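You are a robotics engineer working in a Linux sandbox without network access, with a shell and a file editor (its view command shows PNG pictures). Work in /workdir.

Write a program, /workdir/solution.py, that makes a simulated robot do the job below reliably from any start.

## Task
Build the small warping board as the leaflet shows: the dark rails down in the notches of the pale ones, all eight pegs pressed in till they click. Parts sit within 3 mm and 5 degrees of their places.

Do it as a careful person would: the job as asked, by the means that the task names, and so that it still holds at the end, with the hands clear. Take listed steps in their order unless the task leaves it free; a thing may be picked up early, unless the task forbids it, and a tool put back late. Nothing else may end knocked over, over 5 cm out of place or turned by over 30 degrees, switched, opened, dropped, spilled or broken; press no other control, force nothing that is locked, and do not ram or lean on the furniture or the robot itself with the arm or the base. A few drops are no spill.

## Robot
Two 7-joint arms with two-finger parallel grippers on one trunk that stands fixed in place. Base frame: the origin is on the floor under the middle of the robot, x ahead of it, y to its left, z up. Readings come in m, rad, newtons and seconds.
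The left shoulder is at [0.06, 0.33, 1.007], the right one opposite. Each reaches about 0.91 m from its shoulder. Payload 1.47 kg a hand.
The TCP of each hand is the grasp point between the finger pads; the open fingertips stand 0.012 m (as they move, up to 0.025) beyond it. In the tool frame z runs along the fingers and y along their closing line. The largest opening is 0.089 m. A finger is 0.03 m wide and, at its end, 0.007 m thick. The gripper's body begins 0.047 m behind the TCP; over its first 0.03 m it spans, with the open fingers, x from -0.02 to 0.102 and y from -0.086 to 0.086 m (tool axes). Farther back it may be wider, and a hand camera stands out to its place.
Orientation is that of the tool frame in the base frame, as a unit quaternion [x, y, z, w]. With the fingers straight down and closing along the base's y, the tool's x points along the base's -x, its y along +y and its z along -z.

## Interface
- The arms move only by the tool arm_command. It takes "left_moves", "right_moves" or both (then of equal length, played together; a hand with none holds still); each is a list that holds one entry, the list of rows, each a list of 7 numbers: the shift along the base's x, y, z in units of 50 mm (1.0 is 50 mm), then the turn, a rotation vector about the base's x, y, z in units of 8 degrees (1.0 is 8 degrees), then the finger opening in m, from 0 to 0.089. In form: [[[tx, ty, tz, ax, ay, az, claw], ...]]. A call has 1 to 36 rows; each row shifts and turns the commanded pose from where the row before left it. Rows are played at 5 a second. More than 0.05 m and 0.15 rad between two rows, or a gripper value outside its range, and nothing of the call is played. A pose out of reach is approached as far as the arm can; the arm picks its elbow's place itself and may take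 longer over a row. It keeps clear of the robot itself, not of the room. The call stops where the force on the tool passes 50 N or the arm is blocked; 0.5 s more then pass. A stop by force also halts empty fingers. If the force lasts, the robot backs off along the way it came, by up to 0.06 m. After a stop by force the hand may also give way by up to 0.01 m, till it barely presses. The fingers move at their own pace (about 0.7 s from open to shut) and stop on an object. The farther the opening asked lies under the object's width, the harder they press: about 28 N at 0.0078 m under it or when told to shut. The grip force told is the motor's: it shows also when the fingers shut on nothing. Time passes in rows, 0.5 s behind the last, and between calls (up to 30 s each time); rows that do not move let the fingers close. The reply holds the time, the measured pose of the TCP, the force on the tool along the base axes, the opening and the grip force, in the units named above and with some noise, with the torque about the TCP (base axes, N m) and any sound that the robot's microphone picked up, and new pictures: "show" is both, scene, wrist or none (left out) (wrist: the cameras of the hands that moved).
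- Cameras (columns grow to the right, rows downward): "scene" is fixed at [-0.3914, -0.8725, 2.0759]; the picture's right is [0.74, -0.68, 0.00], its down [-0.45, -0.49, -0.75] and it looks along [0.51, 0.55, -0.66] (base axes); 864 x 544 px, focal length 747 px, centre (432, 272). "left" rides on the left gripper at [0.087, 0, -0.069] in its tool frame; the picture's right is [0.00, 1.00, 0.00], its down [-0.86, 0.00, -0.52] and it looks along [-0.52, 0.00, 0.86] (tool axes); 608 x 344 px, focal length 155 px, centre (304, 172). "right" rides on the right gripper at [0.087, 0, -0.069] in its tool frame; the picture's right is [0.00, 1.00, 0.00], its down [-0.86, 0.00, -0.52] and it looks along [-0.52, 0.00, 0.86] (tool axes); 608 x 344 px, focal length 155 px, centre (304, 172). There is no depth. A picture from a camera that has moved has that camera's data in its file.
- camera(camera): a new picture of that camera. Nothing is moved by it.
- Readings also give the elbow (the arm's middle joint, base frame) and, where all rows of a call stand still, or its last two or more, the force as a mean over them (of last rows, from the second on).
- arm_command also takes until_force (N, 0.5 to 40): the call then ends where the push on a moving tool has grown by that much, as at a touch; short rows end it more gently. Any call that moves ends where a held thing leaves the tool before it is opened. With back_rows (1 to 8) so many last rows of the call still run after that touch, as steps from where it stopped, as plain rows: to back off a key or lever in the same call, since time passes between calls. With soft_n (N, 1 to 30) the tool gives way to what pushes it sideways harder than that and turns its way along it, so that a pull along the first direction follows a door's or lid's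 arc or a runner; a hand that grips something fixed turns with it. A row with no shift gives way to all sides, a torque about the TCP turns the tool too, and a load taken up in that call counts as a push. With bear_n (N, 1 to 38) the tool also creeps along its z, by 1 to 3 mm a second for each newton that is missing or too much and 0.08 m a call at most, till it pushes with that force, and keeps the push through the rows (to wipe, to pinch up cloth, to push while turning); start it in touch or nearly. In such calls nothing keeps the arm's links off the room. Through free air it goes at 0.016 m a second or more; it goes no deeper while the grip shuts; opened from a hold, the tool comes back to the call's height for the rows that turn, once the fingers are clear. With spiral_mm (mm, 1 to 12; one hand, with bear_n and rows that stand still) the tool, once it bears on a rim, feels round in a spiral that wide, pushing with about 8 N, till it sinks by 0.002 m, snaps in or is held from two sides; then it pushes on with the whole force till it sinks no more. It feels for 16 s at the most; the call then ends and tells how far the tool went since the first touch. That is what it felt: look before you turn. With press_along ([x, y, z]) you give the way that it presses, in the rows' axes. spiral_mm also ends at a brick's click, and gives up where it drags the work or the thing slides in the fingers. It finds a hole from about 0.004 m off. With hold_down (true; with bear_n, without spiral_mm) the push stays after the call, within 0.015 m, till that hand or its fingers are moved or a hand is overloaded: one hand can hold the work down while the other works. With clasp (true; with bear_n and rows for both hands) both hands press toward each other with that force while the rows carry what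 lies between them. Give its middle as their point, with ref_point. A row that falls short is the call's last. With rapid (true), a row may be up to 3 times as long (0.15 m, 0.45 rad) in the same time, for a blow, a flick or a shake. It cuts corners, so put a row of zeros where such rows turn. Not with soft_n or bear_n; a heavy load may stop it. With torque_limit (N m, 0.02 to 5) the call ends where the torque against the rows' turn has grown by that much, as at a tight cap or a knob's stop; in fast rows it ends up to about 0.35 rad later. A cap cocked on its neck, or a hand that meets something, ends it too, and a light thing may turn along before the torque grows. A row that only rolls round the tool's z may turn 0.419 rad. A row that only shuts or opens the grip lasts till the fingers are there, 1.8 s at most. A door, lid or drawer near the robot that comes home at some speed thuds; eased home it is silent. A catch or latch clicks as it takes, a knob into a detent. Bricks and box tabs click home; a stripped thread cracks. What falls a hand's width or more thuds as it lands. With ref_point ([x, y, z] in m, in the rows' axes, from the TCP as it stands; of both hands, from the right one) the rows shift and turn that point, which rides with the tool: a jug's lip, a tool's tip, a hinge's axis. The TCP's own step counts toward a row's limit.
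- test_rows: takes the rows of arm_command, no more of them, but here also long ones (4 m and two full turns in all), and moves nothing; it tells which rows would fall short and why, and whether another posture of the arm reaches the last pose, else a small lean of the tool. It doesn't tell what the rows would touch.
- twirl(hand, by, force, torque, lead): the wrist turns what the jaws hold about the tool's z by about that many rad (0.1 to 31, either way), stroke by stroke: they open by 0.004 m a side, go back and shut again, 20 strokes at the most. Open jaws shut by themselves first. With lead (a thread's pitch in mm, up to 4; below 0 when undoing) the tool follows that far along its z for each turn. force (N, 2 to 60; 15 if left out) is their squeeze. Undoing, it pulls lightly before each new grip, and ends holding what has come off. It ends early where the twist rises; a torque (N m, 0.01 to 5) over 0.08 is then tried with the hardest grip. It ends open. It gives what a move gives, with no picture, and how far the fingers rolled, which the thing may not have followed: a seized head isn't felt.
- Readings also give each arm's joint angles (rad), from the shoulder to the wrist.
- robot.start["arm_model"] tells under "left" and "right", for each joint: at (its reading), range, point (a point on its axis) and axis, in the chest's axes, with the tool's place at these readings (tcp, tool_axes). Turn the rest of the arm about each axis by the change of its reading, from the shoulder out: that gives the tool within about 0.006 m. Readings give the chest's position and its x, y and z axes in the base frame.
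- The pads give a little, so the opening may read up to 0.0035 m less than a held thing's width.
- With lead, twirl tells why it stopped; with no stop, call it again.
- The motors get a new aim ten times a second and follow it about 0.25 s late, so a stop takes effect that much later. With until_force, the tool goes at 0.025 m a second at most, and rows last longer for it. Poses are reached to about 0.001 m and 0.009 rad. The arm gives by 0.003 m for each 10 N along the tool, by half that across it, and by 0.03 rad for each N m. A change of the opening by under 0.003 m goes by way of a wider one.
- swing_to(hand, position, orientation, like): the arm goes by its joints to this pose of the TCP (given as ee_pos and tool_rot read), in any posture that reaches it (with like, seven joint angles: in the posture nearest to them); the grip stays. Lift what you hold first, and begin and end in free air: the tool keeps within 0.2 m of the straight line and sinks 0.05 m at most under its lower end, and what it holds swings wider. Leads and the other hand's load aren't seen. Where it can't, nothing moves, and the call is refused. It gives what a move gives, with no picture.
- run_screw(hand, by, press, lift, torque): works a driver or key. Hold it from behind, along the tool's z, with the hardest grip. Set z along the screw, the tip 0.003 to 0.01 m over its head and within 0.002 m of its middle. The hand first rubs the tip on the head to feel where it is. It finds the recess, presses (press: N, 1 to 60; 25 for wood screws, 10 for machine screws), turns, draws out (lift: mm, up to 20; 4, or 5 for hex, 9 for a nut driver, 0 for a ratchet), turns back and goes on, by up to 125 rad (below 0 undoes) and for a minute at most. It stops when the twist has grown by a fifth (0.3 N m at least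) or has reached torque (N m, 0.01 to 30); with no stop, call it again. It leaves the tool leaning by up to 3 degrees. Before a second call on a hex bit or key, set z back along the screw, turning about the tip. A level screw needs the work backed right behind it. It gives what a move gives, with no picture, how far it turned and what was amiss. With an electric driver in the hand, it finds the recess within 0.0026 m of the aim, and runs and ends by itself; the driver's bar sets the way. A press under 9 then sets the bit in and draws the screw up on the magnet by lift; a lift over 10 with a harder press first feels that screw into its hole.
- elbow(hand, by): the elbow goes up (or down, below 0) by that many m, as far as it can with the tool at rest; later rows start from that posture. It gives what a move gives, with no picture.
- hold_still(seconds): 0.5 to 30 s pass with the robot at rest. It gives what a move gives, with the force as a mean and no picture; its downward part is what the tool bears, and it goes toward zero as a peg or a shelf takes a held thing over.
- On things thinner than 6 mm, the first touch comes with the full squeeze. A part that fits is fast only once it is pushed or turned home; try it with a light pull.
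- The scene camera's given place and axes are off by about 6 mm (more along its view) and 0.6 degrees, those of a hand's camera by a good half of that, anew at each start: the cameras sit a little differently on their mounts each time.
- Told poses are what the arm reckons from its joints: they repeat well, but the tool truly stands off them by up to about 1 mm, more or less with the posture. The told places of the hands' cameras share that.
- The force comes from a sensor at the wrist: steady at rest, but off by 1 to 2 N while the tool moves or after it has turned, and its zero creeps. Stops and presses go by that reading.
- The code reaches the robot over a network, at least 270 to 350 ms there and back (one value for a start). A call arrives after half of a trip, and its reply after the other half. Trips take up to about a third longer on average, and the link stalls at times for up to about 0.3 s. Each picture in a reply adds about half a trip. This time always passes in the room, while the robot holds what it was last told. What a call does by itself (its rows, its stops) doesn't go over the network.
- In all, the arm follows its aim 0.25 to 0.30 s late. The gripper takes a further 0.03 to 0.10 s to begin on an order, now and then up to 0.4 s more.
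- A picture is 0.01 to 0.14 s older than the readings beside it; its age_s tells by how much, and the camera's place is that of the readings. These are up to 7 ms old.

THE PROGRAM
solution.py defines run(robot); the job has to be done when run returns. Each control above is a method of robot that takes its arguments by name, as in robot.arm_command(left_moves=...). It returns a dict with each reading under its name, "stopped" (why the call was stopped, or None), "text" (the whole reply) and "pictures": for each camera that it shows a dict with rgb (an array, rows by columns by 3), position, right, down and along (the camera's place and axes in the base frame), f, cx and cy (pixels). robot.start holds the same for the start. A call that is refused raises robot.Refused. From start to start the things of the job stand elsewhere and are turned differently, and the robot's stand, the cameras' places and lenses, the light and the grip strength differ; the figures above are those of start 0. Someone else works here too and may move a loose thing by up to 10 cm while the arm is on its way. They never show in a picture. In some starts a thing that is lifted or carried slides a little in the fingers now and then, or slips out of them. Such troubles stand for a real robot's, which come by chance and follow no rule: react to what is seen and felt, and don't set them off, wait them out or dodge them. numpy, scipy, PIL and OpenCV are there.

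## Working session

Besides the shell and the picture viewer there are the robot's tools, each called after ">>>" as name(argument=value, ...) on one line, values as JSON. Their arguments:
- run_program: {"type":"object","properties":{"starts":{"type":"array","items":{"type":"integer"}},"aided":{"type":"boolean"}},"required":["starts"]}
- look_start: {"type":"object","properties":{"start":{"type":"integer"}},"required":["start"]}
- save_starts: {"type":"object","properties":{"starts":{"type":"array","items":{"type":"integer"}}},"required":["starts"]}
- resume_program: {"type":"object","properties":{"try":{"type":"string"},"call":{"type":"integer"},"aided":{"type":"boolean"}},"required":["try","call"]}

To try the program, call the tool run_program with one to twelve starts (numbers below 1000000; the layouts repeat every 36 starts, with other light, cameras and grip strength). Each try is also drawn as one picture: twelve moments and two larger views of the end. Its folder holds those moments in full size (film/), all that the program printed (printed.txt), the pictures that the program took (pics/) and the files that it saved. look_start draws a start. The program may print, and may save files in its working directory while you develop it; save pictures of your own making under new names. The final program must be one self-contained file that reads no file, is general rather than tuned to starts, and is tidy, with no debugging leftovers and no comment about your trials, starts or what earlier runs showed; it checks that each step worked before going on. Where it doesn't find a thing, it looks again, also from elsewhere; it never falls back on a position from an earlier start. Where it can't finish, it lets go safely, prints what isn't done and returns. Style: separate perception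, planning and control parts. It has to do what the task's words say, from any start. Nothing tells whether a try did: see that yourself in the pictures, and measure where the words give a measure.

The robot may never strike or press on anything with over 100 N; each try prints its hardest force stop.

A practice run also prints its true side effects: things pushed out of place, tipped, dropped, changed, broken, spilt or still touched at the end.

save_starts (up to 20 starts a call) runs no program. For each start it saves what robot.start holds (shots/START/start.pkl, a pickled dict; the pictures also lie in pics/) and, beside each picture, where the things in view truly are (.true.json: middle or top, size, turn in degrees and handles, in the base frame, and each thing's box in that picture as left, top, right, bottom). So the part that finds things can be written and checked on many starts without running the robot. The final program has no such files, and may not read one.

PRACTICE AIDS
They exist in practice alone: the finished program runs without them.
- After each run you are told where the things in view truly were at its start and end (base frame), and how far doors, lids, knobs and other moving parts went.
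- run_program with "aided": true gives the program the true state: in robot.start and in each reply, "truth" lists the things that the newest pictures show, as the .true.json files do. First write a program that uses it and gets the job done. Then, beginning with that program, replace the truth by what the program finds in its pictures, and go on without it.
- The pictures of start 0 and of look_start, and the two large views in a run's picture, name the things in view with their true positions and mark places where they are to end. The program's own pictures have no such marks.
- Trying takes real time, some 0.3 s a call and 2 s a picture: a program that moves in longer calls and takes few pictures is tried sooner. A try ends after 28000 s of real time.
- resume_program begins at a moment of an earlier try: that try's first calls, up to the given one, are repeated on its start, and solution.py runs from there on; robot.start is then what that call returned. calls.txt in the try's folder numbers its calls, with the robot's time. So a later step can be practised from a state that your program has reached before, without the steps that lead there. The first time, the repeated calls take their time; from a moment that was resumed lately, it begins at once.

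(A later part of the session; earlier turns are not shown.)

>>> run_program(starts=[4,9,12,13], aided=true)

```text
start 4: the program ran to its end; ended at 976 s after 273 calls; force stops 0; side effects: sb long0 on the floor; picture: runs/016_start4/film.png
truly, at the start (base frame, m): long pale rail middle [0.59, -0.056, 0.75], turned -87.0 degrees; long pale rail middle [0.78, -0.061, 0.75], turned 85.0 degrees; short dark rail middle [0.654, -0.229, 0.75], turned -89.0 degrees; short dark rail middle [0.921, -0.296, 0.75], turned 61.0 degrees; board peg middle [0.603, 0.332, 0.793], turned 177.0 degrees; board peg middle [0.6, 0.282, 0.793], turned 177.0 degrees; board peg middle [0.598, 0.232, 0.793], turned 177.0 degrees; board peg middle [0.595, 0.182, 0.793], turned 177.0 degrees; board peg middle [0.663, 0.329, 0.793], turned 177.0 degrees; board peg middle [0.66, 0.279, 0.793], turned 177.0 degrees; board peg middle [0.658, 0.229, 0.793], turned 177.0 degrees; board peg middle [0.655, 0.179, 0.793], turned 177.0 degrees; door lever middle [0.389, 0.672, 1.021], turned to -0.0 degrees (shut 0.0, open 40.0); door middle [0.1, 0.672, 0.999], turned to 0.0 degrees (shut 0.0, open 100.0)
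truly, at the end (base frame, m): long pale rail middle [0.735, -0.115, 0.75], turned 92.0 degrees; short dark rail middle [0.671, -0.321, 0.75], turned 0.0 degrees; short dark rail middle [0.921, -0.296, 0.75], turned 61.0 degrees; board peg middle [0.663, 0.329, 0.793], turned 177.0 degrees; board peg middle [0.66, 0.279, 0.793], turned 177.0 degrees; board peg middle [0.658, 0.229, 0.793], turned 177.0 degrees; board peg middle [0.655, 0.179, 0.793], turned 177.0 degrees; door lever middle [0.389, 0.672, 1.021], turned to -0.0 degrees (shut 0.0, open 40.0); door middle [0.1, 0.672, 0.999], turned to 0.0 degrees (shut 0.0, open 100.0); peg stand middle [0.629, 0.256, 0.752], turned -93.0 degrees
truly, parts that move: door lever turns from 0 (shut) to 40 (open) degrees: -0 at the start, -0 to -0 on the way, -0 at the end; door turns from 0 (shut) to 100 (open) degrees: 0 at the start, 0 to 0 on the way, 0 at the end
Taking stock: a dark rail is not where it was.
Taking stock: a pale rail is not where it was.

start 9: the program ran to its end; ended at 8823 s after 2037 calls; force stops 0; side effects: sb short0 is still touched; picture: runs/016_start9/film.png
truly, at the start (base frame, m): long pale rail middle [0.599, -0.055, 0.75], turned -83.0 degrees; long pale rail middle [0.722, 0.002, 0.75], turned 96.0 degrees; short dark rail middle [0.652, -0.276, 0.75], turned -15.0 degrees; short dark rail middle [0.7, -0.371, 0.75], turned -176.0 degrees; board peg middle [0.59, 0.401, 0.793], turned -171.0 degrees; board peg middle [0.598, 0.352, 0.793], turned -171.0 degrees; board peg middle [0.606, 0.303, 0.793], turned -171.0 degrees; board peg middle [0.614, 0.253, 0.793], turned -171.0 degrees; board peg middle [0.649, 0.411, 0.793], turned -171.0 degrees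; board peg middle [0.658, 0.362, 0.793], turned -171.0 degrees; board peg middle [0.666, 0.312, 0.793], turned -171.0 degrees; board peg middle [0.674, 0.263, 0.793], turned -171.0 degrees; door lever middle [0.339, 0.722, 1.021], turned to -0.0 degrees (shut 0.0, open 40.0); door middle [0.05, 0.722, 0.999], turned to 0.0 degrees (shut 0.0, open 100.0)
truly, at the end (base frame, m): long pale rail middle [0.558, 0.029, 0.75], turned -83.0 degrees; long pale rail middle [0.701, 0.046, 0.75], turned 97.0 degrees; short dark rail middle [0.598, 0.089, 0.792], turned 4.0 degrees; short dark rail middle [0.7, -0.371, 0.75], turned -176.0 degrees; board peg middle [0.59, 0.401, 0.793], turned -171.0 degrees; board peg middle [0.598, 0.352, 0.793], turned -171.0 degrees; board peg middle [0.606, 0.303, 0.793], turned -171.0 degrees; board peg middle [0.614, 0.253, 0.793], turned -171.0 degrees; board peg middle [0.649, 0.411, 0.793], turned -171.0 degrees; board peg middle [0.658, 0.362, 0.793], turned -171.0 degrees; board peg middle [0.666, 0.312, 0.793], turned -171.0 degrees; board peg middle [0.674, 0.263, 0.793], turned -171.0 degrees; peg stand middle [0.632, 0.332, 0.752], turned -81.0 degrees; leaflet middle [0.899, 0.166, 0.873], turned -85.0 degrees; door lever middle [0.339, 0.722, 1.021], turned to -0.0 degrees (shut 0.0, open 40.0)
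truly, parts that move: door lever turns from 0 (shut) to 40 (open) degrees: -0 at the start, -0 to -0 on the way, -0 at the end; door turns from 0 (shut) to 100 (open) degrees: 0 at the start, 0 to 0 on the way, 0 at the end
Taking stock: a dark rail does not go down into its place.
Taking stock: a pale rail is not where it was.
Taking stock: a dark rail does not go down into its place.
Taking stock: a pale rail is not where it was.
Taking stock: a dark rail does not go down into its place.
Taking stock: a dark rail does not go down into its place.
Taking stock: a pale rail is not where it was.
Taking stock: a pale rail is not where it was.
Taking stock: a pale rail is not where it was.
Taking stock: a dark rail does not go down into its place.
Taking stock: the right arm does not reach its goal.
CRASH RuntimeError: too many setbacks

start 12: the program ran to its end; ended at 8348 s after 1894 calls; force stops 0; side effects: none; picture: runs/016_start12/film.png
truly, at the start (base frame, m): long pale rail middle [0.683, -0.003, 0.75], turned -84.0 degrees; long pale rail middle [0.834, 0.036, 0.75], turned -89.0 degrees; short dark rail middle [0.727, -0.214, 0.75], turned -7.0 degrees; short dark rail middle [0.802, -0.319, 0.75], turned -10.0 degrees; board peg middle [0.599, 0.362, 0.793], turned -148.0 degrees; board peg middle [0.625, 0.32, 0.793], turned -148.0 degrees; board peg middle [0.651, 0.277, 0.793], turned -148.0 degrees; board peg middle [0.678, 0.234, 0.793], turned -148.0 degrees; board peg middle [0.65, 0.394, 0.793], turned -148.0 degrees; board peg middle [0.676, 0.351, 0.793], turned -148.0 degrees; board peg middle [0.703, 0.308, 0.793], turned -148.0 degrees; board peg middle [0.729, 0.266, 0.793], turned -148.0 degrees; door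 lever middle [0.389, 0.772, 1.021], turned to -0.0 degrees (shut 0.0, open 40.0); door middle [0.1, 0.772, 0.999], turned to 0.0 degrees (shut 0.0, open 100.0)
truly, at the end (base frame, m): long pale rail middle [0.59, 0.036, 0.75], turned -90.0 degrees; long pale rail middle [0.734, 0.035, 0.75], turned -90.0 degrees; short dark rail middle [0.661, -0.078, 0.75], turned 0.0 degrees; short dark rail middle [0.662, 0.149, 0.75], turned 0.0 degrees; board peg middle [0.599, 0.362, 0.793], turned -148.0 degrees; board peg middle [0.625, 0.32, 0.793], turned -148.0 degrees; board peg middle [0.651, 0.277, 0.793], turned -148.0 degrees; board peg middle [0.678, 0.234, 0.793], turned -148.0 degrees; board peg middle [0.65, 0.394, 0.793], turned -148.0 degrees; board peg middle [0.676, 0.351, 0.793], turned -148.0 degrees; board peg middle [0.703, 0.308, 0.793], turned -148.0 degrees; board peg middle [0.729, 0.266, 0.793], turned -148.0 degrees; peg stand middle [0.664, 0.314, 0.752], turned -58.0 degrees; leaflet middle [0.986, 0.237, 0.873], turned -90.0 degrees
truly, parts that move: door lever turns from 0 (shut) to 40 (open) degrees: -0 at the start, -0 to -0 on the way, -0 at the end; door turns from 0 (shut) to 100 (open) degrees: 0 at the start, 0 to 0 on the way, 0 at the end
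Taking stock: a pale rail is not where it was.
Taking stock: a dark rail does not go down into its place.
Taking stock: a dark rail does not go down into its place.
Taking stock: a dark rail does not go down into its place.
Taking stock: a pale rail is not where it was.
Taking stock: a dark rail does not go down into its place.
Taking stock: a dark rail does not go down into its place.
Taking stock: a dark rail does not go down into its place.
CRASH RuntimeError: end of experiment

start 13: the program ran to its end; ended at 1540 s after 399 calls; force stops 0; side effects: none; picture: runs/016_start13/film.png
truly, at the start (base frame, m): long pale rail middle [0.681, -0.106, 0.75], turned -8.0 degrees; long pale rail middle [0.76, 0.152, 0.75], turned -89.0 degrees; short dark rail middle [0.622, -0.233, 0.75], turned -4.0 degrees; short dark rail middle [0.66, -0.304, 0.75], turned -3.0 degrees; board peg middle [0.577, 0.385, 0.793], turned -173.0 degrees; board peg middle [0.582, 0.335, 0.793], turned -173.0 degrees; board peg middle [0.588, 0.285, 0.793], turned -173.0 degrees; board peg middle [0.594, 0.236, 0.793], turned -173.0 degrees; board peg middle [0.636, 0.392, 0.793], turned -173.0 degrees; board peg middle [0.642, 0.342, 0.793], turned -173.0 degrees; board peg middle [0.648, 0.292, 0.793], turned -173.0 degrees; board peg middle [0.654, 0.243, 0.793], turned -173.0 degrees; door lever middle [0.339, 0.772, 1.021], turned to -0.0 degrees (shut 0.0, open 40.0); door middle [0.05, 0.772, 0.999], turned to 0.0 degrees (shut 0.0, open 100.0)
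truly, at the end (base frame, m): long pale rail middle [0.542, -0.068, 0.75], turned 106.0 degrees; long pale rail middle [0.701, -0.025, 0.75], turned -74.0 degrees; short dark rail middle [0.624, -0.235, 0.759], turned -4.0 degrees; short dark rail middle [0.66, -0.303, 0.75], turned -3.0 degrees; board peg middle [0.588, 0.285, 0.793], turned -173.0 degrees; board peg middle [0.594, 0.236, 0.793], turned -173.0 degrees; board peg middle [0.636, 0.392, 0.793], turned -173.0 degrees; board peg middle [0.642, 0.342, 0.793], turned -173.0 degrees; board peg middle [0.648, 0.292, 0.793], turned -173.0 degrees; board peg middle [0.654, 0.243, 0.793], turned -173.0 degrees
truly, parts that move: door lever turns from 0 (shut) to 40 (open) degrees: -0 at the start, -0 to -0 on the way, -0 at the end; door turns from 0 (shut) to 100 (open) degrees: 0 at the start, 0 to 0 on the way, 0 at the end
Taking stock: a pale rail is not where it was.
Taking stock: a dark rail is not where it was.
Taking stock: a pale rail is not where it was.
Taking stock: a dark rail is not where it was.
Taking stock: a dark rail is not where it was.
Taking stock: a dark rail is not where it was.
Taking stock: a dark rail is not where it was.
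Taking stock: a dark rail is not where it was.
Taking stock: a dark rail is not where it was.
Taking stock: a dark rail is not where it was.
Taking stock: a dark rail is not where it was.
CRASH RuntimeError: too many setbacks
```

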